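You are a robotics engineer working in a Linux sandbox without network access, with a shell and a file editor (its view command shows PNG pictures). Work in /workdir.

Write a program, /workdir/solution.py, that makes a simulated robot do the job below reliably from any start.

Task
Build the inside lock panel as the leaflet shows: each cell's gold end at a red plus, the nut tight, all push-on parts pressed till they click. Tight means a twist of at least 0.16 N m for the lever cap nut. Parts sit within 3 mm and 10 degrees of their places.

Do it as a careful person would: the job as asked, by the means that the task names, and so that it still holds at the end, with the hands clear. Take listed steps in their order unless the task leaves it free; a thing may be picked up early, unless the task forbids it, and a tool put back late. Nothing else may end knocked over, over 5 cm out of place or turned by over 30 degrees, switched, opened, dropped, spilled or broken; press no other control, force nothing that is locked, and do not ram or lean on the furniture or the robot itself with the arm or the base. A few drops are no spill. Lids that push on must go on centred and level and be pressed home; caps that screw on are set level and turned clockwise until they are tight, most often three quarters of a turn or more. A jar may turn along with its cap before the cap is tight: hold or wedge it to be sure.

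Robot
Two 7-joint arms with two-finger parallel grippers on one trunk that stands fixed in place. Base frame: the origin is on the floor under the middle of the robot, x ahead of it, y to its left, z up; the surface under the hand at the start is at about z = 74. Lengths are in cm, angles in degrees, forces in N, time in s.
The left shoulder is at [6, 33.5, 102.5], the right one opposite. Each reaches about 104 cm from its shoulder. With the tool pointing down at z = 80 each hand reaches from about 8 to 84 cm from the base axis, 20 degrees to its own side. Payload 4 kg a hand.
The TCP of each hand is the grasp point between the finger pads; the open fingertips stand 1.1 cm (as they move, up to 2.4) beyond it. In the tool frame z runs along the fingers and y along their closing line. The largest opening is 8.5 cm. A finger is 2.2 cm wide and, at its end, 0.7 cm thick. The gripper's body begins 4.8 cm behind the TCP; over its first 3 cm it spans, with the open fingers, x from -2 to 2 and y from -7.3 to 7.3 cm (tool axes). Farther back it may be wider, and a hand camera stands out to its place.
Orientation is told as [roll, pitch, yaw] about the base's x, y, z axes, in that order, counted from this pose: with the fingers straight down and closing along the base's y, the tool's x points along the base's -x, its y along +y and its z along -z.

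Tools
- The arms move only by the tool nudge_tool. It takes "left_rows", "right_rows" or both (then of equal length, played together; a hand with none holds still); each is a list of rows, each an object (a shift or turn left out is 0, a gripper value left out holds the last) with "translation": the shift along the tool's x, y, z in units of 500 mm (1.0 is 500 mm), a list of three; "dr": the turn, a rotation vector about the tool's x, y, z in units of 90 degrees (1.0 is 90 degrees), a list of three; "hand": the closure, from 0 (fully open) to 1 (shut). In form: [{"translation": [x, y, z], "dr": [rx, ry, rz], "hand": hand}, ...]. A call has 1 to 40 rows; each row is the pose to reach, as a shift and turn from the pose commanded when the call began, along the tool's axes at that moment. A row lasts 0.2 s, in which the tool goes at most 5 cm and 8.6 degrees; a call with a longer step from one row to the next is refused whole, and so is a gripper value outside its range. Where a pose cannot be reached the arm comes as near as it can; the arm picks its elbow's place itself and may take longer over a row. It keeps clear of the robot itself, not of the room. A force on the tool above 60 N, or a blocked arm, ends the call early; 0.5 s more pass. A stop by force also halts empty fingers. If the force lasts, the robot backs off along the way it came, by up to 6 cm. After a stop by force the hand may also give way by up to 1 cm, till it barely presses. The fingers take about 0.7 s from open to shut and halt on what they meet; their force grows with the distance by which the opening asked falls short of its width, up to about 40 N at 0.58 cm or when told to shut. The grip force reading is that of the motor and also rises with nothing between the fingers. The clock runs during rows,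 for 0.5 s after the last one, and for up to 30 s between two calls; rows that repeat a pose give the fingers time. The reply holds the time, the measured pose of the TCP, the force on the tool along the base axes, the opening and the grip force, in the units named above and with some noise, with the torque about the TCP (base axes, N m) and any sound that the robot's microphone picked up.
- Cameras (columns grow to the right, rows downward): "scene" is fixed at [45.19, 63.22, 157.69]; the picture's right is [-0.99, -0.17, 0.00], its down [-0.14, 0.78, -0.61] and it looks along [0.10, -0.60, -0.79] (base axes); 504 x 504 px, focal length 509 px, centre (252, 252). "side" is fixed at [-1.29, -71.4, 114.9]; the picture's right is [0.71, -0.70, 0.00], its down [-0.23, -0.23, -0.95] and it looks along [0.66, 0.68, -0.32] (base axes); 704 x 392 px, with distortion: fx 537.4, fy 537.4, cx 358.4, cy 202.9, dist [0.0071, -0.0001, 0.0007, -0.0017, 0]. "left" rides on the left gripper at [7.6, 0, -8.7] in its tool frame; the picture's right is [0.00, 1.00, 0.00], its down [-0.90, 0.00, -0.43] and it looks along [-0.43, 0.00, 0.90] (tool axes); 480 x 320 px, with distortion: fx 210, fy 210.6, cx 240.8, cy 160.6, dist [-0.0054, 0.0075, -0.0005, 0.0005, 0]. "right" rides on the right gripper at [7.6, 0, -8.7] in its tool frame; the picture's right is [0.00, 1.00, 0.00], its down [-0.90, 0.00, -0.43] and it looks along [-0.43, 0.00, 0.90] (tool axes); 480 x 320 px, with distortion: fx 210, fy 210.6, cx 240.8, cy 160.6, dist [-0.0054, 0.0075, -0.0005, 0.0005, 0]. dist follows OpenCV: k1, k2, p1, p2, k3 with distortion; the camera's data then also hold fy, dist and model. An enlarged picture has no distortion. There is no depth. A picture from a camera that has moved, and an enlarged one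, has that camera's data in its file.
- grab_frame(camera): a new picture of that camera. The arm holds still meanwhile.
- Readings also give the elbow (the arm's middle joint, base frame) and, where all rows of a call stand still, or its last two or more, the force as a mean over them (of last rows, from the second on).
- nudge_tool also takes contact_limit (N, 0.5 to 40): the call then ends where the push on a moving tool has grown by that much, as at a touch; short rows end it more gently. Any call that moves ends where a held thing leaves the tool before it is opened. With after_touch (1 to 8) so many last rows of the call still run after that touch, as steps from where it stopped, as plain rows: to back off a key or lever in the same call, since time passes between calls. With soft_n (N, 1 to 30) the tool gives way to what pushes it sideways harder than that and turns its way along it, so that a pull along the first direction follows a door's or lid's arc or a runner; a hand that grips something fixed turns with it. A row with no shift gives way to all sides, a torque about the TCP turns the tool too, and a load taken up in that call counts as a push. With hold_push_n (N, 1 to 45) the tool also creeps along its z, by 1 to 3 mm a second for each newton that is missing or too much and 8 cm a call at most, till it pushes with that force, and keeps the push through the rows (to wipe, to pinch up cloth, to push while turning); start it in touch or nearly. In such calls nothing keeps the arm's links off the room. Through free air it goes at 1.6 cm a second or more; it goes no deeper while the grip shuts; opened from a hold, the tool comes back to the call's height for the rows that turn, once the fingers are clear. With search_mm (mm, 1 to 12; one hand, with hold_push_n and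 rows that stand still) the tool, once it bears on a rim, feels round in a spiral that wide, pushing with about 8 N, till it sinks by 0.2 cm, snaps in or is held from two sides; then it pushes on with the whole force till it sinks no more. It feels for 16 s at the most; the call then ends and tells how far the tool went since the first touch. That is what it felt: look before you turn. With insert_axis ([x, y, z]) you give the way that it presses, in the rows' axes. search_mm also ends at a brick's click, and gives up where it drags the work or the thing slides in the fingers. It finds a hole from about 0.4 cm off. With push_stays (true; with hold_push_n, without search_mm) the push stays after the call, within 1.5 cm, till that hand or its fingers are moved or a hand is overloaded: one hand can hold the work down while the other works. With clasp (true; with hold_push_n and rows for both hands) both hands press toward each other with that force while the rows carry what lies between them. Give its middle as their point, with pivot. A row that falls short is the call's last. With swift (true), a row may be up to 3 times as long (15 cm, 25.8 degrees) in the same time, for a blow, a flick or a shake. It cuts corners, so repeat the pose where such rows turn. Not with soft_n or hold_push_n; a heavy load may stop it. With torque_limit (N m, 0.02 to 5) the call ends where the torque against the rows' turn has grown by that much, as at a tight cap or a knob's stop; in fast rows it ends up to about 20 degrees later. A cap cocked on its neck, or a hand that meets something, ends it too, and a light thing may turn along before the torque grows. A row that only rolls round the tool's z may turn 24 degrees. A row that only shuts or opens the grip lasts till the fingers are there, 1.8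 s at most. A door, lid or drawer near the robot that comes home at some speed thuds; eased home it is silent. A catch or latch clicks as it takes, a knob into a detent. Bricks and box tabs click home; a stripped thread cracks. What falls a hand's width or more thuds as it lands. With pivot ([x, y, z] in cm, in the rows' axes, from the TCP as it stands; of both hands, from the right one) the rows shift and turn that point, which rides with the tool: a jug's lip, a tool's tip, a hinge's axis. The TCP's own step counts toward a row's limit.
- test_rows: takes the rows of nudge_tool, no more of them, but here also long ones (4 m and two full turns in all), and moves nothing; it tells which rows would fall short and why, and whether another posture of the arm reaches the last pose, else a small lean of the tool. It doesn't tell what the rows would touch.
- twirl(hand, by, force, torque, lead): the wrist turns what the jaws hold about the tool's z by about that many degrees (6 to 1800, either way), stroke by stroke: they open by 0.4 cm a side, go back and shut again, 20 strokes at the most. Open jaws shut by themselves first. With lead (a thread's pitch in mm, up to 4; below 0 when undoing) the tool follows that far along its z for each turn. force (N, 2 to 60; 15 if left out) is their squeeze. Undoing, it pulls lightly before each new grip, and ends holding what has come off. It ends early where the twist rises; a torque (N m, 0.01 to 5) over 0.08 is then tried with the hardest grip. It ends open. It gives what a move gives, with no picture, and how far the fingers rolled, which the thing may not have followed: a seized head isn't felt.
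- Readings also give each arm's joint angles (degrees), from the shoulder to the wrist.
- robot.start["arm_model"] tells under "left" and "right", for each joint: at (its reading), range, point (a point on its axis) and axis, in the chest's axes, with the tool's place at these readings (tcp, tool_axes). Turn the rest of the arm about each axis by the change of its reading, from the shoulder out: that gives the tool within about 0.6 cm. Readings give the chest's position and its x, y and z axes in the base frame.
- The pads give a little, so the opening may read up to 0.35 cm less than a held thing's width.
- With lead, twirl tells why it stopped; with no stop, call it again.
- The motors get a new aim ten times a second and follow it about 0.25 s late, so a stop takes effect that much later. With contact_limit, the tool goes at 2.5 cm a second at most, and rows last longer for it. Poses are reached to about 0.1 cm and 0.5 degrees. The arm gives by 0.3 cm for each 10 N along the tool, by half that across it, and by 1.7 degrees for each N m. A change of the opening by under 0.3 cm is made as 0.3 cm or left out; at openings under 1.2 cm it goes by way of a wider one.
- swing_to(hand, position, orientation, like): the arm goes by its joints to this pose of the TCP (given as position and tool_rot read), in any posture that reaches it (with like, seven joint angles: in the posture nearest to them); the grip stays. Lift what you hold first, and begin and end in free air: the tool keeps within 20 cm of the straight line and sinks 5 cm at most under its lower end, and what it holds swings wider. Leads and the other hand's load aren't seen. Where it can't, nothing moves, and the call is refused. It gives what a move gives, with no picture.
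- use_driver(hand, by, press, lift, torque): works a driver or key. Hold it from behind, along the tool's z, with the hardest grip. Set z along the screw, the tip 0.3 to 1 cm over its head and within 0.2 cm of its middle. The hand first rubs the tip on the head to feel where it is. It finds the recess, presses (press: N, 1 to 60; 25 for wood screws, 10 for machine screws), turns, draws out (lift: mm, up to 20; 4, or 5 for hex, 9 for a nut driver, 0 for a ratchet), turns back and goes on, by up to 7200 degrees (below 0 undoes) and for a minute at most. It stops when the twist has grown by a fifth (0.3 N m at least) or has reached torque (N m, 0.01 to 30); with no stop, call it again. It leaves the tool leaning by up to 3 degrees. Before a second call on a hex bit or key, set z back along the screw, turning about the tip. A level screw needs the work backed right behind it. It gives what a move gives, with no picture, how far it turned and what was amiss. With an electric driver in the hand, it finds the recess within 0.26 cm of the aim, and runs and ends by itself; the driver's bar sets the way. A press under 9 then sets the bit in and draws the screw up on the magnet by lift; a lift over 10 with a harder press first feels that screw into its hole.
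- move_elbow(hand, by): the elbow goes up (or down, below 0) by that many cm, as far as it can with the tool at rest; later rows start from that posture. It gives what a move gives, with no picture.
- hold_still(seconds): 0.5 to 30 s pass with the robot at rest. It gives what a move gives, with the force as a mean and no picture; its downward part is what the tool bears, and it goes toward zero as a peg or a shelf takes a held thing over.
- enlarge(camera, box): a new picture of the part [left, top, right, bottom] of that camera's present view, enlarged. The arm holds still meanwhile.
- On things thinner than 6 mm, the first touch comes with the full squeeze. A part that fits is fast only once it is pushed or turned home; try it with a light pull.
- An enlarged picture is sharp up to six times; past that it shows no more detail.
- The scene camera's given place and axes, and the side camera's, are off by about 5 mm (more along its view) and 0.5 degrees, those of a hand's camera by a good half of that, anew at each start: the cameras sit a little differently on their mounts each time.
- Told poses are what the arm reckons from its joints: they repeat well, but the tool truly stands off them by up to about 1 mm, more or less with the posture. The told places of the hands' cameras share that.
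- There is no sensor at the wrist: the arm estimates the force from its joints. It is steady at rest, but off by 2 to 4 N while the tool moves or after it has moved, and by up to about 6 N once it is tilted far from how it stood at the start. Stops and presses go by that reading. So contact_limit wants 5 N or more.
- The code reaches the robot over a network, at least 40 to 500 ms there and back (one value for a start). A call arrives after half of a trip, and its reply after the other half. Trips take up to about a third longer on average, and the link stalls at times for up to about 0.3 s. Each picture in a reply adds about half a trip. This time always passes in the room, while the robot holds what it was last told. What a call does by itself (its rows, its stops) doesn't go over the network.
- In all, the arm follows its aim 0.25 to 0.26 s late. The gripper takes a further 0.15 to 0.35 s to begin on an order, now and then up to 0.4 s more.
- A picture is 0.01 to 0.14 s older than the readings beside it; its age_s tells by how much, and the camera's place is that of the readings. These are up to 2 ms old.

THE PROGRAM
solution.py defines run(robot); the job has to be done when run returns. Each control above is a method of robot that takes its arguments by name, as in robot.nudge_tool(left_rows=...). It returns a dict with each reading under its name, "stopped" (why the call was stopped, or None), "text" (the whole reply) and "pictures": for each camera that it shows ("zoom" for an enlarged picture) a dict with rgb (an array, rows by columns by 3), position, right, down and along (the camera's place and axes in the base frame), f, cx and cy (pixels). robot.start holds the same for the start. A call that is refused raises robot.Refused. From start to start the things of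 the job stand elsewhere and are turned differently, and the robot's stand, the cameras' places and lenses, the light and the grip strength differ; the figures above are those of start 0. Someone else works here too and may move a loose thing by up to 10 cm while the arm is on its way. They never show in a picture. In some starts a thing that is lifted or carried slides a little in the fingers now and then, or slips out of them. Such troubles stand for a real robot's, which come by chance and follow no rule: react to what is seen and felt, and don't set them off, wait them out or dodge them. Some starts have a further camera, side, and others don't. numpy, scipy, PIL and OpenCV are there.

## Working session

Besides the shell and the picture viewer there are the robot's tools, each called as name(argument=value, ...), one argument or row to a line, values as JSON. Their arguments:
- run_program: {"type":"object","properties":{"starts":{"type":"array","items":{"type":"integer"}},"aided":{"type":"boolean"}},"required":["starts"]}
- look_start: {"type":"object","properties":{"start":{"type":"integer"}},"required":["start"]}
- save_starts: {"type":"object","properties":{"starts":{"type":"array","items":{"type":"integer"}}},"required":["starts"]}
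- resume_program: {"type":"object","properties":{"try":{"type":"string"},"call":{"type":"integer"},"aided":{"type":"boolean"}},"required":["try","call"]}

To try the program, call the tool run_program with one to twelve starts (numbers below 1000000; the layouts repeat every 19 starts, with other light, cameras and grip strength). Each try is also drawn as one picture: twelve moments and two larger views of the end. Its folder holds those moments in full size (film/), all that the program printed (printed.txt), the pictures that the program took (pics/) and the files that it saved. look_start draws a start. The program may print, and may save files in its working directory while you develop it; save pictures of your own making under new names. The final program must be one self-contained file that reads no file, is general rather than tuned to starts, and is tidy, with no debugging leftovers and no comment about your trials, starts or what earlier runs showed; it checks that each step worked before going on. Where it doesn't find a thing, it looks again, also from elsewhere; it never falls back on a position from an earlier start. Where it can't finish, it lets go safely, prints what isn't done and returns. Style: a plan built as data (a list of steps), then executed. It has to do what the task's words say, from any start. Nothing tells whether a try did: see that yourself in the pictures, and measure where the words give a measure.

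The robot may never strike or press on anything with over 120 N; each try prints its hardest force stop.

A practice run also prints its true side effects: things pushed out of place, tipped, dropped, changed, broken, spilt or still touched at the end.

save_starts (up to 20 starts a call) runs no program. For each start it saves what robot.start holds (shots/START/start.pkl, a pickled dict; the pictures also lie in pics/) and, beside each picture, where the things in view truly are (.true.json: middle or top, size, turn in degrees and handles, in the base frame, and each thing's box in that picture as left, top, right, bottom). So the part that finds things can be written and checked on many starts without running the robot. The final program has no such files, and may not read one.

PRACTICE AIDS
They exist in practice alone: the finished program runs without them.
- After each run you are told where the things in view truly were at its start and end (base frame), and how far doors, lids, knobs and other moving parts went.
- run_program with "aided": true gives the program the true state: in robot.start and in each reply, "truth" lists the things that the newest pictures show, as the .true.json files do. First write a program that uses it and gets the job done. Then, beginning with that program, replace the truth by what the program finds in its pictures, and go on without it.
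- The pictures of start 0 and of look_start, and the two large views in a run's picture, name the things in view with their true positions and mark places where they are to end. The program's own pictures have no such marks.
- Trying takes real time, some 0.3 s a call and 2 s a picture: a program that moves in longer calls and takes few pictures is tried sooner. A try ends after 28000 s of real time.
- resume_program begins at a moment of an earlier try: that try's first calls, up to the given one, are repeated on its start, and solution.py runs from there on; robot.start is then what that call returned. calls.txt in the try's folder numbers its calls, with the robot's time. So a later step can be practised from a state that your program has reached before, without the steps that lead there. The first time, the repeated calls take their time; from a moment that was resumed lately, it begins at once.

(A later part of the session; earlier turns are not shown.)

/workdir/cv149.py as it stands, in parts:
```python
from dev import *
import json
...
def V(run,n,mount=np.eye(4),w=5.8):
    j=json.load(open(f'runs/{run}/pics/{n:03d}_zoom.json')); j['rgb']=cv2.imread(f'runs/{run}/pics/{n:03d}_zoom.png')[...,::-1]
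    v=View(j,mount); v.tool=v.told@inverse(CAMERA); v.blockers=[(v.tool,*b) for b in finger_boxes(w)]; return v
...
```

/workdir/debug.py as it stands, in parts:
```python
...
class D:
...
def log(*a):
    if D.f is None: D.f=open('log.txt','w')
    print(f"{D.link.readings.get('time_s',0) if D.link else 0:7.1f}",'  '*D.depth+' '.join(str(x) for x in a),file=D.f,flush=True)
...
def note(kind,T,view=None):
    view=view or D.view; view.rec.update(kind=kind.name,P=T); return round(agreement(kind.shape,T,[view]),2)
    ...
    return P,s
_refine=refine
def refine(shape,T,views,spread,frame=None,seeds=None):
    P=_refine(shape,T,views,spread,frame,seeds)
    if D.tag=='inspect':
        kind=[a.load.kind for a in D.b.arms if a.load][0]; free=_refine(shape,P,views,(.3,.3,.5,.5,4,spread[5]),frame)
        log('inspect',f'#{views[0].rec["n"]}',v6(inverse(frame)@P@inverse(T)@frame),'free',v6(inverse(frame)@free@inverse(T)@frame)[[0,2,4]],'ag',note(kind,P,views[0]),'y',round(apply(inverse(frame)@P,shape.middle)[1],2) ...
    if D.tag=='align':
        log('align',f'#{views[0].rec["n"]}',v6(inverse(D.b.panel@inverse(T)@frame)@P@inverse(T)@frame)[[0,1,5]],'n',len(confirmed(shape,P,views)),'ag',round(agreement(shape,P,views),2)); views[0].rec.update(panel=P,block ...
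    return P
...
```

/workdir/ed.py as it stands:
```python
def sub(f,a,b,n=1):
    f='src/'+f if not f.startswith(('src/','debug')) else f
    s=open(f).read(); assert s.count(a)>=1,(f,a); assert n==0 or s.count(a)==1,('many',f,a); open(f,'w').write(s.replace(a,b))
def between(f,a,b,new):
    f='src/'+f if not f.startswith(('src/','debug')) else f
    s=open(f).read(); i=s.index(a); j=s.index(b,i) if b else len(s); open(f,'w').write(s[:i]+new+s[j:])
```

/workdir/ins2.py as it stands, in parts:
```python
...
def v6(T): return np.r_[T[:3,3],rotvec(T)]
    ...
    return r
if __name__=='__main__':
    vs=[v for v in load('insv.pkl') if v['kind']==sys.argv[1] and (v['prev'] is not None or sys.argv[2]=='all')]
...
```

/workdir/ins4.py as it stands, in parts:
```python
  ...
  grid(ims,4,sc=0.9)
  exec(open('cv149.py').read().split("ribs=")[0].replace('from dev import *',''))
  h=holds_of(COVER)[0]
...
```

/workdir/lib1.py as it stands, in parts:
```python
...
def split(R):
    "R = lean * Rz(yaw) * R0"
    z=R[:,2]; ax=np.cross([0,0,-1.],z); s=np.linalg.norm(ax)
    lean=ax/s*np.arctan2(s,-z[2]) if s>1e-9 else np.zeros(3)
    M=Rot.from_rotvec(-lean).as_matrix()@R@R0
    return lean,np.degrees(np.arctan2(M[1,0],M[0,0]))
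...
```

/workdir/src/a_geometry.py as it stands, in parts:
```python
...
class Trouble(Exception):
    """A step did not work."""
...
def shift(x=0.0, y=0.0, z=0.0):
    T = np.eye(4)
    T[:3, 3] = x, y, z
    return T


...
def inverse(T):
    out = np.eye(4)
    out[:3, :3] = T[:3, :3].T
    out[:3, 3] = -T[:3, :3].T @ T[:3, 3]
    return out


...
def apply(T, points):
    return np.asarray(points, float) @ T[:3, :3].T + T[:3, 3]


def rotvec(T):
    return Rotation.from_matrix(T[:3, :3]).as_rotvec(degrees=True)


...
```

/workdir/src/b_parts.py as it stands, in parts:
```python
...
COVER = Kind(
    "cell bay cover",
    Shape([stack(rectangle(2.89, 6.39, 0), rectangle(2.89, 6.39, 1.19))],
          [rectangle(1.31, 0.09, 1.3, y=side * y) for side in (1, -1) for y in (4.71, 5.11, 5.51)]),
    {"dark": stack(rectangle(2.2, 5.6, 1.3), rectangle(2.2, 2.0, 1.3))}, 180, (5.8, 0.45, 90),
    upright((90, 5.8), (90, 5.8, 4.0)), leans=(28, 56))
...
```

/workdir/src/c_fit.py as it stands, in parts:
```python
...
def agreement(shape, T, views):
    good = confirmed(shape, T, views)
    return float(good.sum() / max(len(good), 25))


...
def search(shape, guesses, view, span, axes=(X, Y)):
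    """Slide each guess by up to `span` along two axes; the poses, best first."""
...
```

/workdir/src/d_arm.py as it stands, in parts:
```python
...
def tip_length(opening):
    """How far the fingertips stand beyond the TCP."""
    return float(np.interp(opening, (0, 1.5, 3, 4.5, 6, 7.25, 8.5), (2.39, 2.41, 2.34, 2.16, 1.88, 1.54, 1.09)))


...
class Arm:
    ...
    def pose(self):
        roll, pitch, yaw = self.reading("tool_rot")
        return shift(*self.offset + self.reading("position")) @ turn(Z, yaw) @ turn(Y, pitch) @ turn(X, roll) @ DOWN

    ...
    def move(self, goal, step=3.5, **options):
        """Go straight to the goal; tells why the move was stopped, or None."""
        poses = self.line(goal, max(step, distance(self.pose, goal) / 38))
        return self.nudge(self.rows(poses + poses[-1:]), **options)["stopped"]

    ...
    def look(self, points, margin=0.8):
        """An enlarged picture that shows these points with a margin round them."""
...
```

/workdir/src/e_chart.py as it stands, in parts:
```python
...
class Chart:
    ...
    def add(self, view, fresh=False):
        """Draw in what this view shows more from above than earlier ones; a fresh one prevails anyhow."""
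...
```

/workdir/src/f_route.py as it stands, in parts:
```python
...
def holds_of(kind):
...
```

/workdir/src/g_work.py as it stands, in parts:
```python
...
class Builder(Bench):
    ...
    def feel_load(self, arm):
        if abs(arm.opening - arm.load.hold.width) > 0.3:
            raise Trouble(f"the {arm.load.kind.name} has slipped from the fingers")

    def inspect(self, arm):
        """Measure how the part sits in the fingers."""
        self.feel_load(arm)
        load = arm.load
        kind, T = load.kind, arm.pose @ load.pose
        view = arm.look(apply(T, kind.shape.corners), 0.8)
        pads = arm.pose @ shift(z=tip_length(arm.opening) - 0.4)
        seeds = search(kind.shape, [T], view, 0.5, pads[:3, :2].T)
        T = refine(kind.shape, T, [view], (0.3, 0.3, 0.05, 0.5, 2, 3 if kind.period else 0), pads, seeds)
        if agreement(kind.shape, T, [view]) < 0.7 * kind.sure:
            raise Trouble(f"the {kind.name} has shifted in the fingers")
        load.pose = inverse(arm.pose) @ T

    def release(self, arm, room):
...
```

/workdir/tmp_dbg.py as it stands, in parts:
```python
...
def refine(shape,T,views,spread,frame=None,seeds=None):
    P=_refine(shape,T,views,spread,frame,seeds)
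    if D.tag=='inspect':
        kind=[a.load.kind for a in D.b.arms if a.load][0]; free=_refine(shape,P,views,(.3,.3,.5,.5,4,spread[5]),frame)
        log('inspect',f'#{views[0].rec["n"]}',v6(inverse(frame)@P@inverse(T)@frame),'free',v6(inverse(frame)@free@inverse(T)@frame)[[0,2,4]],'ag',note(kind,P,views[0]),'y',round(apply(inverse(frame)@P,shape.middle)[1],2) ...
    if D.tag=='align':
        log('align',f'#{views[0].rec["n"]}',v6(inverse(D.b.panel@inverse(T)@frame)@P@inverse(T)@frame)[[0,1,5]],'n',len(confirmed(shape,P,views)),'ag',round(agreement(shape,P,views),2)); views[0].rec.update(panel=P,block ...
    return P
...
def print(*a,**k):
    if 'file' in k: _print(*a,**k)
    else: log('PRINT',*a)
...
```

View /workdir/view/m.png

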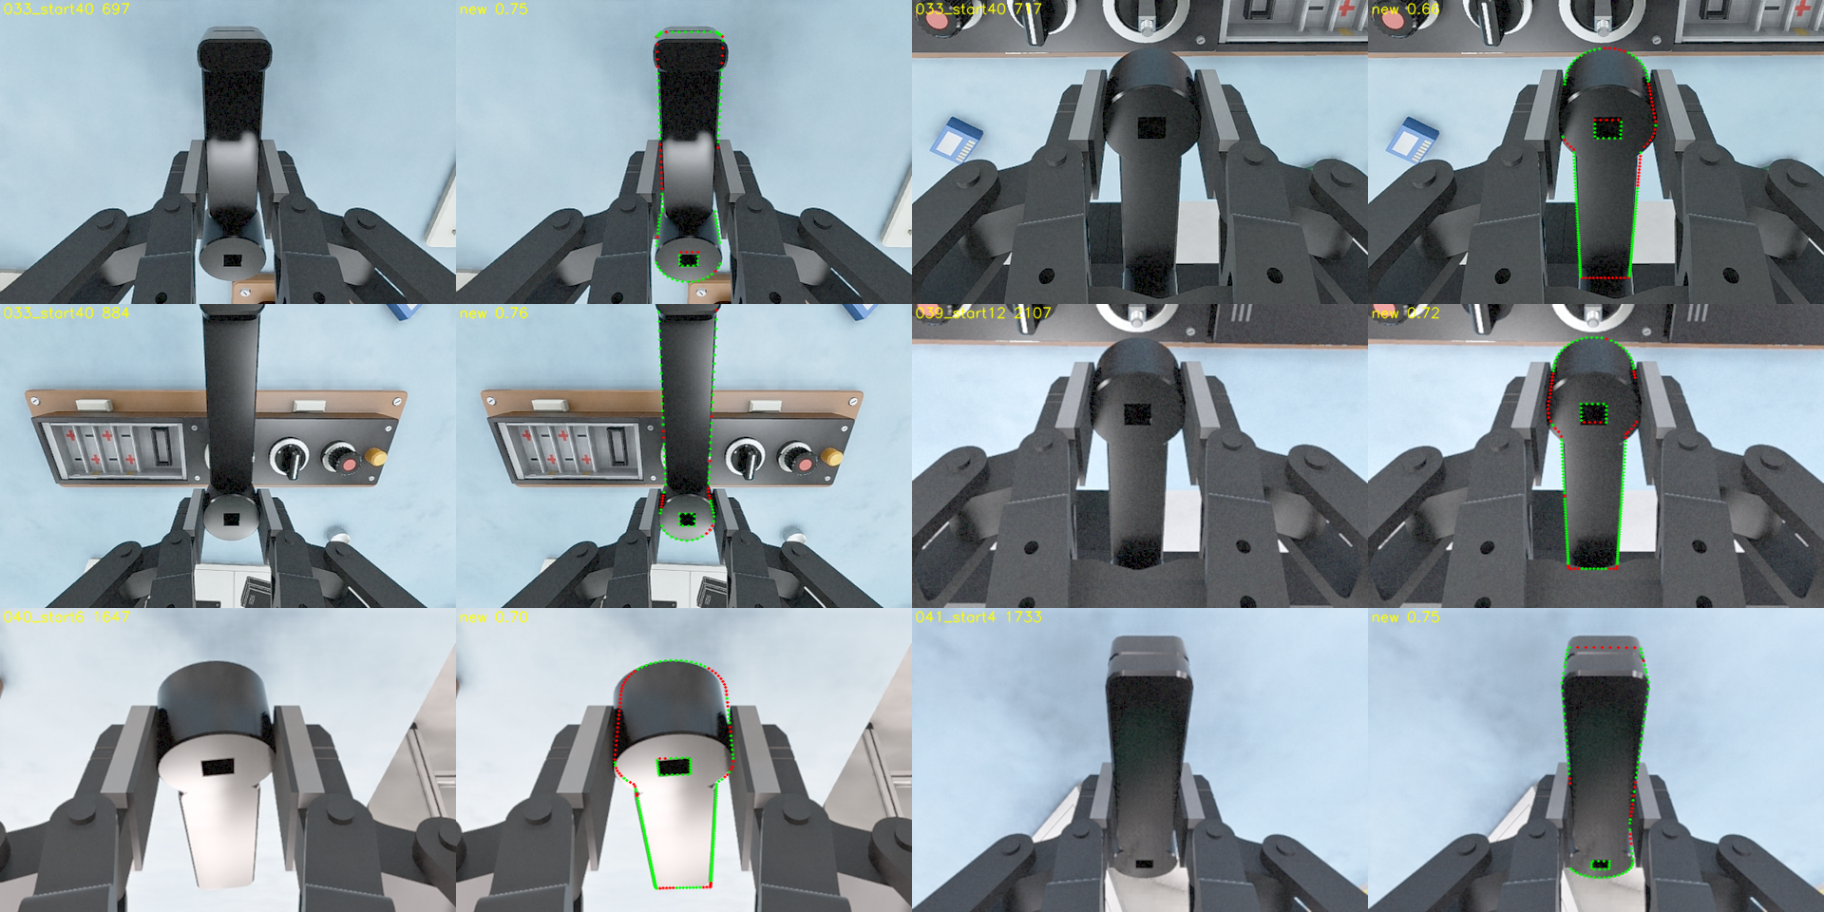

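```bash
cd /workdir && cat > e_ins.py <<'EOF'
from ed import *
sub('src/g_work.py','''        """Measure how the part sits in the fingers."""
        self.feel_load(arm)
        load = arm.load
        kind, T = load.kind, arm.pose @ load.pose
        view = arm.look(apply(T, kind.shape.corners), 0.8)
        pads = arm.pose @ shift(z=tip_length(arm.opening) - 0.4)
        seeds = search(kind.shape, [T], view, 0.5, pads[:3, :2].T)
        T = refine(kind.shape, T, [view], (0.3, 0.3, 0.05, 0.5, 2, 3 if kind.period else 0), pads, seeds)
        if agreement(kind.shape, T, [view]) < 0.7 * kind.sure:
            raise Trouble(f"the {kind.name} has shifted in the fingers")
        load.pose = inverse(arm.pose) @ T
''','''        """Measure how the part sits in the fingers."""
        self.feel_load(arm)
        load = arm.load
        kind, T = load.kind, arm.pose @ load.pose
        view = arm.look(apply(T, kind.shape.corners), 0.8)
        T, share = measure_held(kind, T, view, arm.pose @ shift(z=tip_length(arm.opening) - 0.4))
        if share < 0.7 * kind.sure:
            raise Trouble(f"the {kind.name} has shifted in the fingers")
        load.pose = inverse(arm.pose) @ T
''')
EOF
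./py e_ins.py; grep -n "^def \|^class " src/e_chart.py; sed -n '/^def measure/,/^def likeliest/p' src/e_chart.py; cat mk.sh
```

```text
12:def likeness(colour, relative):
27:def colours_agree(kind, T, view):
40:def measure(kind, T, view, span=0.8):
49:def recognise(kind, view, spot):
55:def triangulate(kind, T, views):
71:def locate(kind, spot, eye, views, table):
108:def evidence(kind, T, views):
114:def likeliest(found, views, part):
119:def disc(radius):
123:class Chart:
202:class Overview(Chart):
221:class Table(Chart):
def measure(kind, T, view, span=0.8):
    """The pose of a thing that lies near T, and how well the picture confirms it."""
    middle = apply(T, kind.shape.middle)
    yaws = np.arange(-4, 5) * 10 / kind.shape.size if kind.period else [0]
    T = search(kind.shape, [about(middle, turn(Z, yaw)) @ T for yaw in yaws], view, span)[0]
    T = refine(kind.shape, T, [view], (0.3, 0.3, 0, 0, 0, 4 if kind.period else 0))
    return T, agreement(kind.shape, T, [view]) * (colours_agree(kind, T, view) > 0.3)


def recognise(kind, view, spot):
    """The best pose for a thing of this kind near a spot on the table, and how well the picture confirms it."""
    guesses = search(kind.shape, [shift(*spot) @ T for T in kind.looks()], view, 2.0)
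    return max((measure(kind, T, view) for T in guesses[:6]), key=lambda result: result[1])


def triangulate(kind, T, views):
    """From two views, the pose of a thing that may lie on or against another, and how well they confirm it."""
    middle = apply(T, kind.shape.middle)
    fits = [[measure(kind, about(middle, turn(Z, yaw)) @ T, view) for view in views] for yaw in (0, 180)]
    seeds, _ = zip(*max(fits, key=lambda fit: sum(share for _, share in fit)))
    spin = 4 if kind.period else 0
    level = refine(kind.shape, seeds[0], views, (0.3, 0.3, 0, 0, 0, spin), seeds=seeds)
    frame = shift(*middle) @ turn(Z, heading(seeds[0][:3, 0]))
    free = refine(kind.shape, seeds[0], views, (0.5, 0.5, 0.6, 0, 8 * (kind is CELL), spin), frame, seeds)
    rise = apply(free, kind.shape.middle)[2] - middle[2]
    gain = agreement(kind.shape, free, views) - agreement(kind.shape, level, views)
    least_rise, least_gain = (0.17, 0.0) if kind is CELL else (0.35, 0.25)
    T = free if rise > least_rise and gain > least_gain else level
    return T, min(agreement(kind.shape, T, views), *(measure(kind, T, view)[1] for view in views))


def locate(kind, spot, eye, views, table):
    """The pose of a thing that may lean, seen at a spot from an eye, and how well two more views confirm it."""
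    shape, (first, second) = kind.shape, views

    def credit(T):
        return table.bears(shape, T) * math.prod(0.2 + colours_agree(kind, T, view) for view in views)

    def worth(T):
        return credit(T) * evidence(kind, T, views)

    def deepen(T, span=2.52):
        T, _ = measure(kind, T, first, 0.3)
        sight = first.eye - apply(T, shape.middle)
        depths = [shift(*sight * rise / sight[2]) @ T for rise in np.arange(-span, span + 0.1, 0.12)]
        T = max(depths, key=lambda T: agreement(shape, T, [second]) * credit(T))
        for _ in range(2):
            T = refine(shape, T, views, (0.5, 0.5, 0.6, 10, 10, 6 if kind.period else 0),
                       shift(*apply(T, shape.middle)))
        return T

    def best_at(slope):
        places = [shift(*spot + rise * (eye - spot) / (eye - spot)[2]) for rise in (-2, -0.7, 0.6, 2)]
        leans = [turn(turn(Z, yaw)[:3, 0], slope) for yaw in range(0, 360 if slope else 1, 60 if kind.period else 30)]
        guesses = [place @ lean @ T for place in places for lean in leans for T in kind.looks(None)]
        T = max(map(deepen, search(shape, guesses, first, 0.6 if kind is CELL else 2.0)[:16]), key=worth)
        if slope and kind.tipped is None and shape.size > 2.8:  # The slope of a small thing shows too faintly.
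            for step in (14, 9, 6):
                rocked = [about(apply(T, shape.middle), turn(axis, step)) @ T for axis in (X, Y, -X, -Y)]
                T = max([T] + [deepen(P, 0.96) for P in rocked], key=worth)
        return (0.85 if slope else 1.0) * worth(T), T

    _, T = max(map(best_at, (0, *kind.leans)), key=lambda option: option[0])
    if kind is CELL:  # Its roll about its axis makes no difference.
        T = T @ turn(X, -heading((T[2, 2], T[2, 1])))
    return T, (credit(T) > 0.2) * agreement(shape, T, views)


def evidence(kind, T, views):
    """How much the pictures speak for a thing of this kind in this pose, to set against other kinds."""
    singly = [confirmed(kind.shape, measure(kind, T, view)[0], [view]) for view in views]
    return float(np.sum(np.concatenate([confirmed(kind.shape, T, views), *singly]) - 0.35)) / 2


def likeliest(found, views, part):
cd /workdir
./py - $1 <<'PY'
import glob,sys
parts=[open(f).read().strip('\n') for f in sorted(glob.glob('src/[a-z]_*.py'))+sys.argv[1:]]
open('solution.py','w').write('\n\n\n'.join(parts)+'\n')
PY
```

```bash
cd /workdir && cat > e_ins.py <<'EOF'
from ed import *
sub('src/e_chart.py','''def recognise(kind, view, spot):
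''','''def measure_held(kind, T, view, pads):
    """The pose of a part that is held between the pads near T, and how well the picture confirms it.

    A slide along the fingers shows only in the part's size, so it is believed only where it fits clearly better.
    """
    def slid_by(depth):
        guess = shift(*depth * pads[:3, 2]) @ T
        seeds = search(kind.shape, [guess], view, 0.5, pads[:3, :2].T)
        P = refine(kind.shape, guess, [view], (0.3, 0.3, 0.05, 0.5, 2, 3 if kind.period else 0), pads, seeds)
        return P, agreement(kind.shape, P, [view])

    unslid, slid = slid_by(0.0), max(map(slid_by, (0.3, 0.6, -0.3)), key=lambda result: result[1])
    return slid if slid[1] > max(0.8, unslid[1] + 0.8 / kind.shape.size) else unslid


def recognise(kind, view, spot):
''')
sub('debug.py','''    if D.tag=='inspect':
        kind=[a.load.kind for a in D.b.arms if a.load][0]; free=_refine(shape,P,views,(.3,.3,.5,.5,4,spread[5]),frame)
        log('inspect',f'#{views[0].rec["n"]}',v6(inverse(frame)@P@inverse(T)@frame),'free',v6(inverse(frame)@free@inverse(T)@frame)[[0,2,4]],'ag',note(kind,P,views[0]),'y',round(apply(inverse(frame)@P,shape.middle)[1],2))
''','')
sub('debug.py','''_refine=refine
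''','''_held=measure_held
def measure_held(kind,T,view,pads):
    P,s=_held(kind,T,view,pads); d=v6(inverse(pads)@P@inverse(T)@pads)
    log('inspect',f'#{view.rec["n"]}',kind.name,d,'ag',note(kind,P,view),'SLID' if abs(d[2])>0.2 else ''); return P,s
_refine=refine
''')
EOF
./py e_ins.py && cat > ins10.py <<'EOF'
exec(open('ins2.py').read().split("if __name__")[0])
exec(open('cv149.py').read().split("ribs=")[0].replace('from dev import *',''))
h=holds_of(COVER)[0]
for seq in ((437,442,457,475),(514,518)):
    ld=inverse(h.tool)
    for n in seq:
      v=V(run,n,mount); pads=v.tool@shift(z=tip_length(5.8)-0.4); t=time.time()
      P,a=measure_held(COVER,v.tool@ld,v,pads); ld=inverse(v.tool)@P; D=ld@h.tool
      print(n,round(a,2),D[:3,3],rotvec(D),round(time.time()-t,2))
EOF
./py ins10.py; sh mk.sh debug.py
```

```text
[9, 12, 14, 16, 19, 21]
[53.96 -5.03 73.99] [0.83 1.   1.   0.92 0.96] [-0.22  0.26 -0.3 ] [-0.43 -0.18 -0.24]
437 0.97 [-0.08  0.04 -0.04] [ 0.11 -0.27  0.11] 0.16
442 0.96 [-0.09  0.04  0.49] [ 0.01 -0.26 -0.17] 0.14
457 0.95 [-0.08  0.04  0.46] [ 0.14 -0.59 -0.23] 0.16
475 0.91 [-0.09  0.03  0.46] [ 0.14 -0.57 -0.15] 0.15
514 0.42 [-0.29 -0.01 -0.06] [0.01 0.84 0.64] 0.15
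518 0.52 [-0.51  0.01 -0.1 ] [0.05 0.34 0.45] 0.14
```

run_program(
  starts=[149,114],
)

```text
start 149: the program ran to its end; ended at 1415 s after 729 calls; force stops 0; side effects: none; picture: runs/048_start149/film.png
truly, at the start (base frame, cm): large trim ring middle [51.2, 24.6, 74.4], turned -141.0 degrees; medium trim ring middle [45.6, 41.2, 74.4], turned 62.0 degrees; small trim ring middle [39.3, 2.0, 74.4], turned -17.0 degrees; paddle lever middle [61.2, 33.3, 75.2], turned 146.0 degrees; battery cell middle [38.0, -20.1, 74.7], turned 150.0 degrees; battery cell middle [53.9, -35.9, 74.7], turned 23.0 degrees; battery cell middle [36.9, -40.6, 74.7], turned -153.0 degrees; battery cell middle [49.1, -48.4, 75.0], turned -102.0 degrees; lever cap nut middle [64.1, -10.5, 74.7], turned -7.0 degrees; turn piece middle [44.7, 28.7, 75.0], turned 177.0 degrees; privacy button middle [65.7, -18.3, 74.8], turned 30.0 degrees; lamp lens middle [67.6, 11.4, 74.6], turned 44.0 degrees; radio module middle [42.8, 21.3, 74.5], turned 13.0 degrees; cell bay cover middle [64.7, -34.2, 74.6], turned 76.0 degrees; inside panel shell middle [54.0, -5.0, 78.1], turned -90.0 degrees; cell rest middle [44.8, -38.5, 74.5], turned -97.0 degrees
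truly, at the end (base frame, cm): large trim ring middle [54.1, -3.9, 77.9], turned 139.0 degrees; medium trim ring middle [54.0, 1.7, 77.9], turned -18.0 degrees; small trim ring middle [54.1, 6.6, 77.9], turned 33.0 degrees; paddle lever middle [49.7, -3.8, 79.5], turned -91.0 degrees; battery cell middle [54.0, -16.1, 76.6], turned 90.0 degrees; battery cell middle [54.0, -17.9, 76.6], turned -91.0 degrees; battery cell middle [54.0, -19.6, 76.6], turned 89.0 degrees; battery cell middle [54.0, -14.3, 76.6], turned -90.0 degrees; lever cap nut middle [54.0, -3.9, 81.4], turned 28.0 degrees; turn piece middle [54.1, 1.7, 79.4], turned -90.0 degrees; privacy button middle [54.1, 6.5, 79.1], turned 27.0 degrees; lamp lens middle [54.1, 10.0, 78.2], turned -37.0 degrees; radio module middle [54.0, -10.9, 76.7], turned -89.0 degrees; cell bay cover middle [53.9, -14.7, 77.9], turned 90.0 degrees; cell rest middle [44.8, -38.5, 74.5], turned -97.0 degrees
Trouble: the right hand was stopped on its way: stopped in row 3 (right hand): the held thing left the tool; the commanded pose is now the measured one.

start 114: the program ran to its end; ended at 1509 s after 757 calls; force stops 0; side effects: none; picture: runs/048_start114/film.png
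truly, at the start (base frame, cm): large trim ring middle [56.0, -0.9, 74.4], turned 81.0 degrees; medium trim ring middle [49.5, 18.9, 74.4], turned 29.0 degrees; small trim ring middle [74.5, 3.6, 74.4], turned -90.0 degrees; paddle lever middle [72.3, 30.4, 75.2], turned 141.0 degrees; battery cell middle [53.7, -15.4, 74.7], turned -114.0 degrees; battery cell middle [45.1, -24.8, 74.7], turned 12.0 degrees; battery cell middle [45.8, -33.1, 74.7], turned -165.0 degrees; battery cell middle [61.5, -31.8, 74.7], turned 9.0 degrees; lever cap nut middle [52.3, 11.9, 74.7], turned 144.0 degrees; turn piece middle [58.3, 24.2, 75.0], turned -163.0 degrees; privacy button middle [61.2, 37.1, 74.8], turned 13.0 degrees; lamp lens middle [60.5, -23.4, 74.6], turned 117.0 degrees; radio module middle [77.2, -15.5, 74.5], turned 127.0 degrees; cell bay cover middle [68.0, -33.7, 74.6], turned 93.0 degrees; cell rest middle [52.5, -32.0, 74.5], turned -90.0 degrees; inside panel shell middle [64.0, 0.0, 78.1], turned -90.0 degrees
truly, at the end (base frame, cm): large trim ring middle [64.0, 1.1, 77.9], turned 0.0 degrees; medium trim ring middle [64.1, 6.7, 77.9], turned -52.0 degrees; small trim ring middle [64.1, 11.5, 77.9], turned -130.0 degrees; paddle lever middle [59.7, 1.2, 79.5], turned -91.0 degrees; battery cell middle [64.0, -9.2, 76.6], turned -90.0 degrees; battery cell middle [64.0, -11.0, 76.6], turned 90.0 degrees; battery cell middle [64.0, -12.9, 76.6], turned -90.0 degrees; battery cell middle [64.0, -14.7, 76.6], turned 90.0 degrees; lever cap nut middle [64.0, 1.1, 81.4], turned 116.0 degrees; turn piece middle [64.1, 6.7, 79.4], turned -90.0 degrees; privacy button middle [64.1, 11.5, 79.1], turned -88.0 degrees; lamp lens middle [64.1, 15.0, 78.2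], turned 115.0 degrees; radio module middle [64.0, -5.9, 76.7], turned -90.0 degrees; cell bay cover middle [63.9, -9.7, 77.9], turned -90.0 degrees; cell rest middle [52.5, -32.0, 74.5], turned -90.0 degrees
```

```bash
cd /workdir && for s in 149 114; do echo == $s; grep -n "SLID\|TROUBLE" runs/048_start$s/log.txt | cut -c1-170; echo; awk '/FIND cell bay cover/{f=1} f&&/INSERT/{g=1} g{print} /DONE cell bay cover/{if(g)exit}' runs/048_start$s/log.txt | cut -c1-190 | head -30; done
```

```text
== 149
254:  619.3   set_down TROUBLE the right hand was stopped on its way: stopped in row 3 (right hand): the held thing left the tool; the commanded pose is now the measured 

  647.8   INSERT #385
  654.1       inspect #388 cell bay cover [-0.07 -0.19 -0.    0.11 -0.08 -0.02] ag 0.93 
  654.1       align #389 [ 0.09 -0.14  0.15] n 38 ag 0.97
  656.4     #390 nudge r {'contact_limit': 8} tip [ 0.14 -9.71  4.81] F [0.1, -0.4, 0.7] w 5.81 
  660.1     #392 nudge r {'contact_limit': 6} tip [ 0.21 -9.77  3.69] F [0.5, 0.0, 3.0] w 5.81 
  661.9   #393 nudge r {'hold_push_n': 12} tip [ 0.22 -9.74  3.66] F [-1.7, -0.9, 10.7] w 5.81 
  663.8   PRESS #394
  665.4     #395 nudge r {} tip [ 0.2  -9.76  6.1 ] F [-0.7, 0.1, 0.1] w 6.79 
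  667.2     #396 nudge r {} tip [ 0.14 -9.77  5.33] F [1.1, -0.2, 0.2] w 0.0 
  668.2     #397 nudge r {} tip [ 0.14 -9.66  5.47] F [0.1, -0.5, 0.1] w 0.0 
  669.2     #398 nudge r {} tip [ 0.11 -9.76  5.44] F [0.6, 0.4, 0.3] w 0.0 
  670.3     #399 nudge r {} tip [ 0.09 -9.78  5.43] F [1.7, 0.1, -0.6] w 0.0 
  672.6     #400 nudge r {'contact_limit': 6} tip [ 0.13 -9.7   4.62] F [0.4, -0.2, 2.1] w 0.0 ['stopped in row 9 (right hand)']
  673.9     #401 nudge r {} tip [ 0.15 -9.71  4.61] F [-0.2, -0.7, 5.1] w 0.0 
  675.1     #402 nudge r {} tip [ 0.14 -9.7   4.6 ] F [0.4, -1.0, 6.5] w 0.0 
  676.3     #403 nudge r {} tip [ 0.16 -9.72  4.59] F [-1.6, -0.4, 10.2] w 0.0 
  677.5     #404 nudge r {} tip [ 0.15 -9.71  4.58] F [-1.1, -1.6, 11.9] w 0.0 
  678.8     #405 nudge r {} tip [ 0.15 -9.7   4.57] F [-2.2, -2.1, 15.4] w 0.0 
  680.0     #406 nudge r {} tip [ 0.17 -9.69  4.57] F [-3.2, -2.6, 19.1] w 0.0 
  681.2     #407 nudge r {} tip [ 0.17 -9.7   4.57] F [-3.5, -1.6, 20.6] w 0.0 
  682.4     #408 nudge r {} tip [ 0.11 -9.72  4.45] F [-5.2, -1.4, 22.9] w 0.0 ['heard: snap']
  684.2     #409 nudge r {} tip [ 0.14 -9.74  8.27] F [0.3, 0.1, 0.8] w 0.0 
  684.2 DONE cell bay cover
== 114

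  652.0   INSERT #371
  663.6     #374 nudge r {'contact_limit': 12} tip [ 0.17 -9.66  7.32] F [-0.2, -2.4, -0.4] w 5.8 
  663.6       inspect #375 cell bay cover [-0.04  0.17  0.04 -0.11 -0.12 -0.04] ag 0.98 
  663.6       align #376 [ 0.05 -0.09  0.08] n 38 ag 0.95
  666.2     #377 nudge r {'contact_limit': 8} tip [-0.02 -9.71  4.84] F [0.5, -0.6, -1.5] w 5.8 
  672.4     #381 nudge r {'contact_limit': 6} tip [ 0.08 -9.76  3.77] F [-0.9, -1.0, 4.1] w 5.8 
  674.3   #382 nudge r {'hold_push_n': 12} tip [ 0.09 -9.75  3.75] F [-4.5, -2.6, 13.0] w 5.8 
  676.9   PRESS #383
  678.6     #384 nudge r {} tip [ 0.08 -9.76  5.76] F [0.2, -0.8, -1.4] w 6.79 
  680.5     #385 nudge r {} tip [ 0.06 -9.74  5.  ] F [0.4, -1.4, -1.4] w 0.0 
  681.6     #386 nudge r {} tip [ 0.12 -9.71  5.49] F [0.5, -2.2, -1.3] w 0.0 
  682.7     #387 nudge r {} tip [-0.02 -9.65  5.49] F [0.3, -1.8, -1.0] w 0.0 
  683.8     #388 nudge r {} tip [ 0.11 -9.72  5.37] F [0.1, -1.2, -0.6] w 0.0 
  686.4     #389 nudge r {'contact_limit': 6} tip [ 0.14 -9.71  4.6 ] F [-1.3, -1.8, 2.1] w 0.0 ['stopped in row 9 (right hand)']
  687.6     #390 nudge r {} tip [ 0.16 -9.69  4.59] F [-2.1, -2.2, 4.5] w 0.0 
  688.9     #391 nudge r {} tip [ 0.16 -9.69  4.58] F [-2.7, -2.5, 6.0] w 0.0 
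  690.2     #392 nudge r {} tip [ 0.16 -9.68  4.57] F [-3.7, -3.1, 8.9] w 0.0 
  691.5     #393 nudge r {} tip [ 0.15 -9.68  4.57] F [-2.9, -2.8, 9.8] w 0.0 
  692.8     #394 nudge r {} tip [ 0.16 -9.68  4.56] F [-4.0, -3.3, 12.7] w 0.0 
  694.1     #395 nudge r {} tip [ 0.16 -9.68  4.55] F [-5.1, -3.8, 15.5] w 0.0 
  695.4     #396 nudge r {} tip [ 0.17 -9.68  4.55] F [-5.6, -4.0, 17.0] w 0.0 
  696.7     #397 nudge r {} tip [ 0.17 -9.68  4.54] F [-6.8, -4.4, 20.0] w 0.0 
  698.0     #398 nudge r {} tip [ 0.13 -9.72  4.44] F [-9.6, -5.2, 22.1] w 0.0 ['heard: snap']
  700.0     #399 nudge r {} tip [ 0.12 -9.71  8.03] F [0.1, -1.3, -0.9] w 0.0 
  700.0 DONE cell bay cover
```

```bash
cd /workdir && cat src/h_plan.py && cat exp3.py | head -50
```

```text
# ---------------------------------------------------------------- the plan

@dataclass(eq=False)
class Step:
    """Fitting one part.

    seat: where it ends, in the panel's frame.
    clear: the height over the seat down to which it touches nothing.
    rides: the height over the seat at which it first comes to rest.
    finish: "lay" it on, "push" it home, press it till it gives a "click", or "screw" it tight.
    room: by how much the fingers may open there.
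    """
    kind: Kind
    seat: np.ndarray
    clear: float
    rides: float
    finish: str
    room: float = 1.0


def make_plan(polarity):
    """The leaflet's steps in their order."""
    cells = [Step(CELL, shift(0, y, 2.58) @ turn(Z, 90 - 90 * side), 1.7, 0.95, "push", 0.4)
             for y, side in zip(SLOTS, polarity)]
    return [
        Step(MODULE, shift(0, SOCKET, 1.33), 1.5, 0.5, "click", 0.6),
        *cells,
        Step(COVER, shift(0, BAY, 3.2), 1.3, 0.15, "click"),
        Step(LARGE_RING, shift(0, SPINDLE, 3.5), 1.6, 0.0, "lay"),
        Step(MEDIUM_RING, shift(0, BLADE, 3.5), 1.8, 0.0, "lay"),
        Step(SMALL_RING, shift(0, PIN, 3.5), 1.8, 0.0, "lay"),
        Step(LENS, shift(0, LAMP, 3.5), 1.1, 0.1, "click"),
        Step(BUTTON, shift(0, PIN, 4.3), 1.2, 0.1, "click"),
        Step(TURN_PIECE, shift(0, BLADE, 4.3), 1.2, 0.15, "click"),
        Step(LEVER, shift(0, SPINDLE, 4.3), 4.2, 0.05, "lay"),
        Step(NUT, shift(0, SPINDLE, 6.7), 1.9, 0.62, "screw"),
    ]


def run(robot):
    builder = Builder(robot)
    try:
        builder.prepare()
        for step in make_plan(builder.polarity):
            builder.fit(step)
    except Trouble as trouble:
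        left = make_plan(builder.polarity or [1] * len(SLOTS))[len(builder.fitted):]
        print(f"Stopped, as {trouble}. Not fitted: {', '.join(step.kind.name for step in left)}.")
    builder.withdraw()

# fault injection: let each part go at a random point of its carry
import zlib
_cross=Bench.cross; LEFT={}
def cross(self,arm,goal):
    step=getattr(D,'step',None)
    if arm.load and step and LEFT.get(id(step),0)>0 and D.tag in('insert','set_down') and distance(arm.pose,goal)>5:
        rng=np.random.default_rng(zlib.crc32(repr((self.link.n,np.round(self.panel[:3,3],3).tolist())).encode()))
        if D.tag=='insert' or rng.random()<0.5:
            LEFT[id(step)]-=1
            points=np.vstack([hand_points(arm.opening),apply(arm.load.pose,lattice(*arm.load.kind.shape.box,2))])
            for height in self.table.level+np.arange(6,40,2):
                start,end=arm.raised(arm.pose,height),arm.raised(goal,height)
                if self.table.clears(points,arm.arc(start,end)): break
            way=list(arm.arc(start,end)); i=int(rng.integers(0,21)); arm.move(start,2.5)
            if i: arm.swing(way[i])
            d=(way[i+3]-way[i])[:3,3]; d=d/max(np.linalg.norm(d),1e-6)*min(np.linalg.norm(d),rng.uniform(1,7))
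            P=arm.pose; rows=arm.rows([shift(*d*k/4)@P for k in(1,2,3,4,4)]); w=arm.opening
            for r in rows: r['hand']=float(np.clip(1-(w+0.7)/8.5,0,1))
            log('INJECT DROP',step.kind.name,(P@arm.load.pose)[:3,3]-self.panel[:3,3]); arm.nudge(rows); arm.grip(0); D.want=step.kind.name; D.before={k for k in D.truth}
            raise Trouble('injected drop')
    return _cross(self,arm,goal)
Bench.cross=cross
_call2=Link.call
def call2(self,control,**a):
    r=_call2(self,control,**a)
    if getattr(D,'want',None) and control=='enlarge':
        ts=[t for t in r.get('truth',[]) if t['name'].endswith(D.want) and (D.want!='cell' or (t['name'],*np.round(t['centre'])) not in D.before)]
        if ts: t=ts[0]; D.want=None; log('TRUTH',np.array(t['centre'])-D.b.panel[:3,3],'tilt',t['tilt'])
    return r
Link.call=call2
_fit=Builder.fit; _find=Builder.find
class Skip(Exception): pass
def find(self,part):
    try: return _find(self,part)
    except Trouble:
        D.miss=getattr(D,'miss',0)+1
        if D.miss>=2: raise Skip()
        raise
Builder.find=find
def fit(self,step):
    D.miss=0; D.step=step; LEFT[id(step)]=(len(LEFT)%2 if step.kind is CELL else DROPS)
    try: _fit(self,step)
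    except (Skip,Trouble): D.depth=0; D.step=None; log('GAVE UP',step.kind.name,f'#{self.link.n}'); self.recover([])
Builder.fit=fit
_print=print
def print(*a,**k):
    if 'file' in k: _print(*a,**k)
    else: log('PRINT',*a)
_make_plan=make_plan
```

```bash
cd /workdir && cat > exp5.py <<'EOF'

# fault injection: the part sits lower in the fingers than the program believes
_grip=Arm.grip; SEEN=set(); HIGH=0.45
def grip(self,opening,*a,**k):
    step=getattr(D,'step',None)
    if D.tag=='grasp' and opening==0 and step and step.kind.name in SLIDERS and D.hold.fits and id(step) not in SEEN:
        SEEN.add(id(step)); self.move(shift(z=HIGH)@self.pose,0.4); D.faked=True; log('INJECT SLIDE',step.kind.name)
    return _grip(self,opening,*a,**k)
Arm.grip=grip
_grasp=Builder.grasp
def grasp(self,arm,hold,kind,T):
    D.hold=hold; D.faked=False; _grasp(self,arm,hold,kind,T)
    if D.faked: arm.load.pose=inverse(arm.pose)@shift(z=HIGH)@arm.pose@arm.load.pose
Builder.grasp=grasp
_fit=Builder.fit
def fit(self,step): D.step=step; _fit(self,step)
Builder.fit=fit
EOF
(cat debug.py exp5.py; echo "SLIDERS={'radio module','cell bay cover','paddle lever','turn piece','privacy button','lever cap nut','lamp lens','cell'}") > tmp_dbg.py; sh mk.sh tmp_dbg.py
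```

```text
(no output)
```

run_program(
  starts=[3,9,12],
  aided=true,
)

```text
start 3: the program ran to its end; ended at 2672 s after 1302 calls; force stops 1, the hardest at 60 N; side effects: none; picture: runs/049_start3/film.png
truly, at the start (base frame, cm): large trim ring middle [63.9, 35.4, 74.4], turned 91.0 degrees; medium trim ring middle [44.9, 23.8, 74.4], turned -135.0 degrees; small trim ring middle [52.4, 37.8, 74.4], turned 113.0 degrees; paddle lever middle [74.3, 42.0, 75.2], turned 65.0 degrees; battery cell middle [47.6, -7.7, 74.7], turned -32.0 degrees; battery cell middle [41.5, -14.7, 74.7], turned 119.0 degrees; battery cell middle [58.0, -33.5, 74.7], turned -80.0 degrees; battery cell middle [41.0, -31.0, 74.7], turned 27.0 degrees; lever cap nut middle [59.0, 28.1, 74.7], turned 147.0 degrees; turn piece middle [54.6, 45.7, 75.0], turned 37.0 degrees; privacy button middle [44.5, 0.6, 74.8], turned -158.0 degrees; lamp lens middle [46.9, 32.1, 74.6], turned -34.0 degrees; radio module middle [76.8, -20.3, 74.5], turned -7.0 degrees; cell bay cover middle [61.4, -24.3, 74.6], turned -90.0 degrees; cell rest middle [47.5, -27.0, 74.5], turned -90.0 degrees; inside panel shell middle [59.0, 5.0, 78.1], turned -90.0 degrees
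truly, at the end (base frame, cm): large trim ring middle [59.0, 6.3, 77.9], turned -48.0 degrees; medium trim ring middle [59.0, 11.9, 77.9], turned 147.0 degrees; small trim ring middle [59.0, 16.7, 77.9], turned 13.0 degrees; paddle lever middle [54.7, 6.3, 79.5], turned -90.0 degrees; battery cell middle [59.1, -7.8, 76.6], turned -90.0 degrees; battery cell middle [59.1, -6.0, 76.6], turned 90.0 degrees; battery cell middle [59.1, -9.5, 76.6], turned 90.0 degrees; battery cell middle [59.1, -4.0, 76.6], turned 90.0 degrees; lever cap nut middle [59.0, 6.3, 81.4], turned 117.0 degrees; turn piece middle [59.0, 11.9, 79.4], turned 90.0 degrees; privacy button middle [59.0, 16.7, 79.1], turned 55.0 degrees; lamp lens middle [59.0, 20.2, 78.2], turned -109.0 degrees; radio module middle [59.0, -0.7, 76.7], turned -89.0 degrees; cell bay cover middle [59.0, -4.5, 77.9], turned -90.0 degrees; cell rest middle [47.5, -27.0, 74.5], turned -90.0 degrees
Trouble: the radio module is not where it was seen.
Trouble: the fingers did not close on the cell.
Trouble: the fingers did not close on the cell.
Trouble: the fingers did not close on the cell.
Trouble: the fingers did not close on the cell.
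Trouble: the right hand was stopped on its way: stopped (right hand): the held thing left the tool; the commanded pose is now the measured one.
Trouble: the medium trim ring on its edge is not where it was seen.
Trouble: the medium trim ring on its edge is not where it was seen.
Trouble: the medium trim ring is not where it was seen.
Trouble: the medium trim ring was not found.
Trouble: the medium trim ring on its edge is not where it was seen.
Trouble: the privacy button does not go onto its seat.

start 9: the program ran to its end; ended at 2210 s after 1036 calls; force stops 0; side effects: none; picture: runs/049_start9/film.png
truly, at the start (base frame, cm): large trim ring middle [47.6, 42.9, 74.4], turned 55.0 degrees; medium trim ring middle [27.3, 38.2, 74.4], turned -87.0 degrees; small trim ring middle [55.3, 39.3, 74.4], turned -18.0 degrees; paddle lever middle [56.2, 28.3, 75.2], turned 15.0 degrees; battery cell middle [33.8, -9.4, 74.7], turned 96.0 degrees; battery cell middle [25.3, -15.8, 74.7], turned 160.0 degrees; battery cell middle [42.1, -14.9, 74.7], turned -126.0 degrees; battery cell middle [28.5, -35.5, 74.7], turned 23.0 degrees; lever cap nut middle [43.4, 34.0, 74.7], turned 24.0 degrees; turn piece middle [32.1, -7.3, 75.0], turned 42.0 degrees; privacy button middle [27.4, 15.1, 74.8], turned -162.0 degrees; lamp lens middle [52.3, -0.7, 74.6], turned -126.0 degrees; radio module middle [26.6, 4.4, 74.5], turned -108.0 degrees; cell bay cover middle [55.8, -23.7, 74.6], turned -78.0 degrees; inside panel shell middle [44.0, 10.0, 78.1], turned -90.0 degrees; cell rest middle [32.5, -22.0, 74.5], turned -90.0 degrees
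truly, at the end (base frame, cm): large trim ring middle [43.9, 11.2, 77.9], turned -25.0 degrees; medium trim ring middle [44.0, 16.8, 77.9], turned -132.0 degrees; small trim ring middle [44.0, 21.6, 77.9], turned -117.0 degrees; paddle lever middle [39.6, 11.2, 79.5], turned -91.0 degrees; battery cell middle [44.0, -2.9, 76.6], turned 90.0 degrees; battery cell middle [44.0, -1.1, 76.6], turned 90.0 degrees; battery cell middle [44.0, 0.7, 76.6], turned -90.0 degrees; battery cell middle [44.0, -4.7, 76.6], turned 90.0 degrees; lever cap nut middle [44.0, 11.2, 81.4], turned -178.0 degrees; turn piece middle [44.0, 16.8, 79.4], turned 90.0 degrees; privacy button middle [44.0, 21.6, 79.1], turned 159.0 degrees; lamp lens middle [44.0, 25.1, 78.2], turned 157.0 degrees; radio module middle [43.9, 4.2, 76.7], turned -90.0 degrees; cell bay cover middle [43.9, 0.4, 77.9], turned -90.0 degrees; cell rest middle [32.5, -22.0, 74.5], turned -90.0 degrees
Trouble: the fingers did not close on the cell.
Trouble: the fingers did not close on the cell.
Trouble: the fingers did not close on the cell.
Trouble: the fingers did not close on the cell.
Trouble: the cell bay cover has shifted in the fingers.
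Trouble: the turn piece does not go onto its seat.
Trouble: the paddle lever does not go onto its seat.

start 12: the program ran to its end; ended at 2220 s after 1053 calls; force stops 0; side effects: none; picture: runs/049_start12/film.png
truly, at the start (base frame, cm): large trim ring middle [43.9, 32.6, 74.4], turned -78.0 degrees; medium trim ring middle [42.7, 39.8, 74.4], turned 114.0 degrees; small trim ring middle [42.2, 21.4, 74.4], turned -121.0 degrees; paddle lever middle [72.0, 28.0, 75.2], turned 165.0 degrees; battery cell middle [46.8, -19.6, 74.7], turned 43.0 degrees; battery cell middle [55.9, -24.9, 74.7], turned 85.0 degrees; battery cell middle [51.4, -39.5, 75.3], turned -99.0 degrees; battery cell middle [42.6, -36.9, 74.7], turned -153.0 degrees; lever cap nut middle [53.2, 31.4, 74.7], turned 121.0 degrees; turn piece middle [70.8, 3.9, 75.0], turned 164.0 degrees; privacy button middle [67.5, -2.5, 74.8], turned -105.0 degrees; lamp lens middle [38.5, 3.7, 74.6], turned 164.0 degrees; radio module middle [71.7, -12.6, 74.5], turned 109.0 degrees; cell bay cover middle [71.0, -28.4, 74.6], turned -61.0 degrees; cell rest middle [51.8, -37.2, 74.5], turned -99.0 degrees; inside panel shell middle [59.0, -5.0, 78.1], turned -90.0 degrees
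truly, at the end (base frame, cm): large trim ring middle [59.0, -3.8, 77.9], turned -136.0 degrees; medium trim ring middle [59.0, 1.8, 77.9], turned 15.0 degrees; small trim ring middle [59.1, 6.6, 77.9], turned 158.0 degrees; paddle lever middle [54.7, -3.7, 79.5], turned -91.0 degrees; battery cell middle [59.0, -14.2, 76.6], turned -90.0 degrees; battery cell middle [59.0, -19.7, 76.6], turned 90.0 degrees; battery cell middle [59.0, -17.8, 76.6], turned -90.0 degrees; battery cell middle [59.0, -16.0, 76.6], turned 90.0 degrees; lever cap nut middle [59.0, -3.8, 81.4], turned 29.0 degrees; turn piece middle [59.1, 1.8, 79.4], turned 89.0 degrees; privacy button middle [59.1, 6.6, 79.1], turned 14.0 degrees; lamp lens middle [59.1, 10.1, 78.2], turned 125.0 degrees; radio module middle [59.0, -10.8, 76.7], turned -90.0 degrees; cell bay cover middle [58.9, -14.6, 77.9], turned 90.0 degrees; cell rest middle [51.8, -37.3, 74.5], turned -99.0 degrees
Trouble: the radio module is not where it was seen.
Trouble: the fingers did not close on the cell.
Trouble: the fingers did not close on the cell.
Trouble: the fingers did not close on the cell.
Trouble: the fingers did not close on the cell.
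Trouble: the turn piece does not go onto its seat.
```

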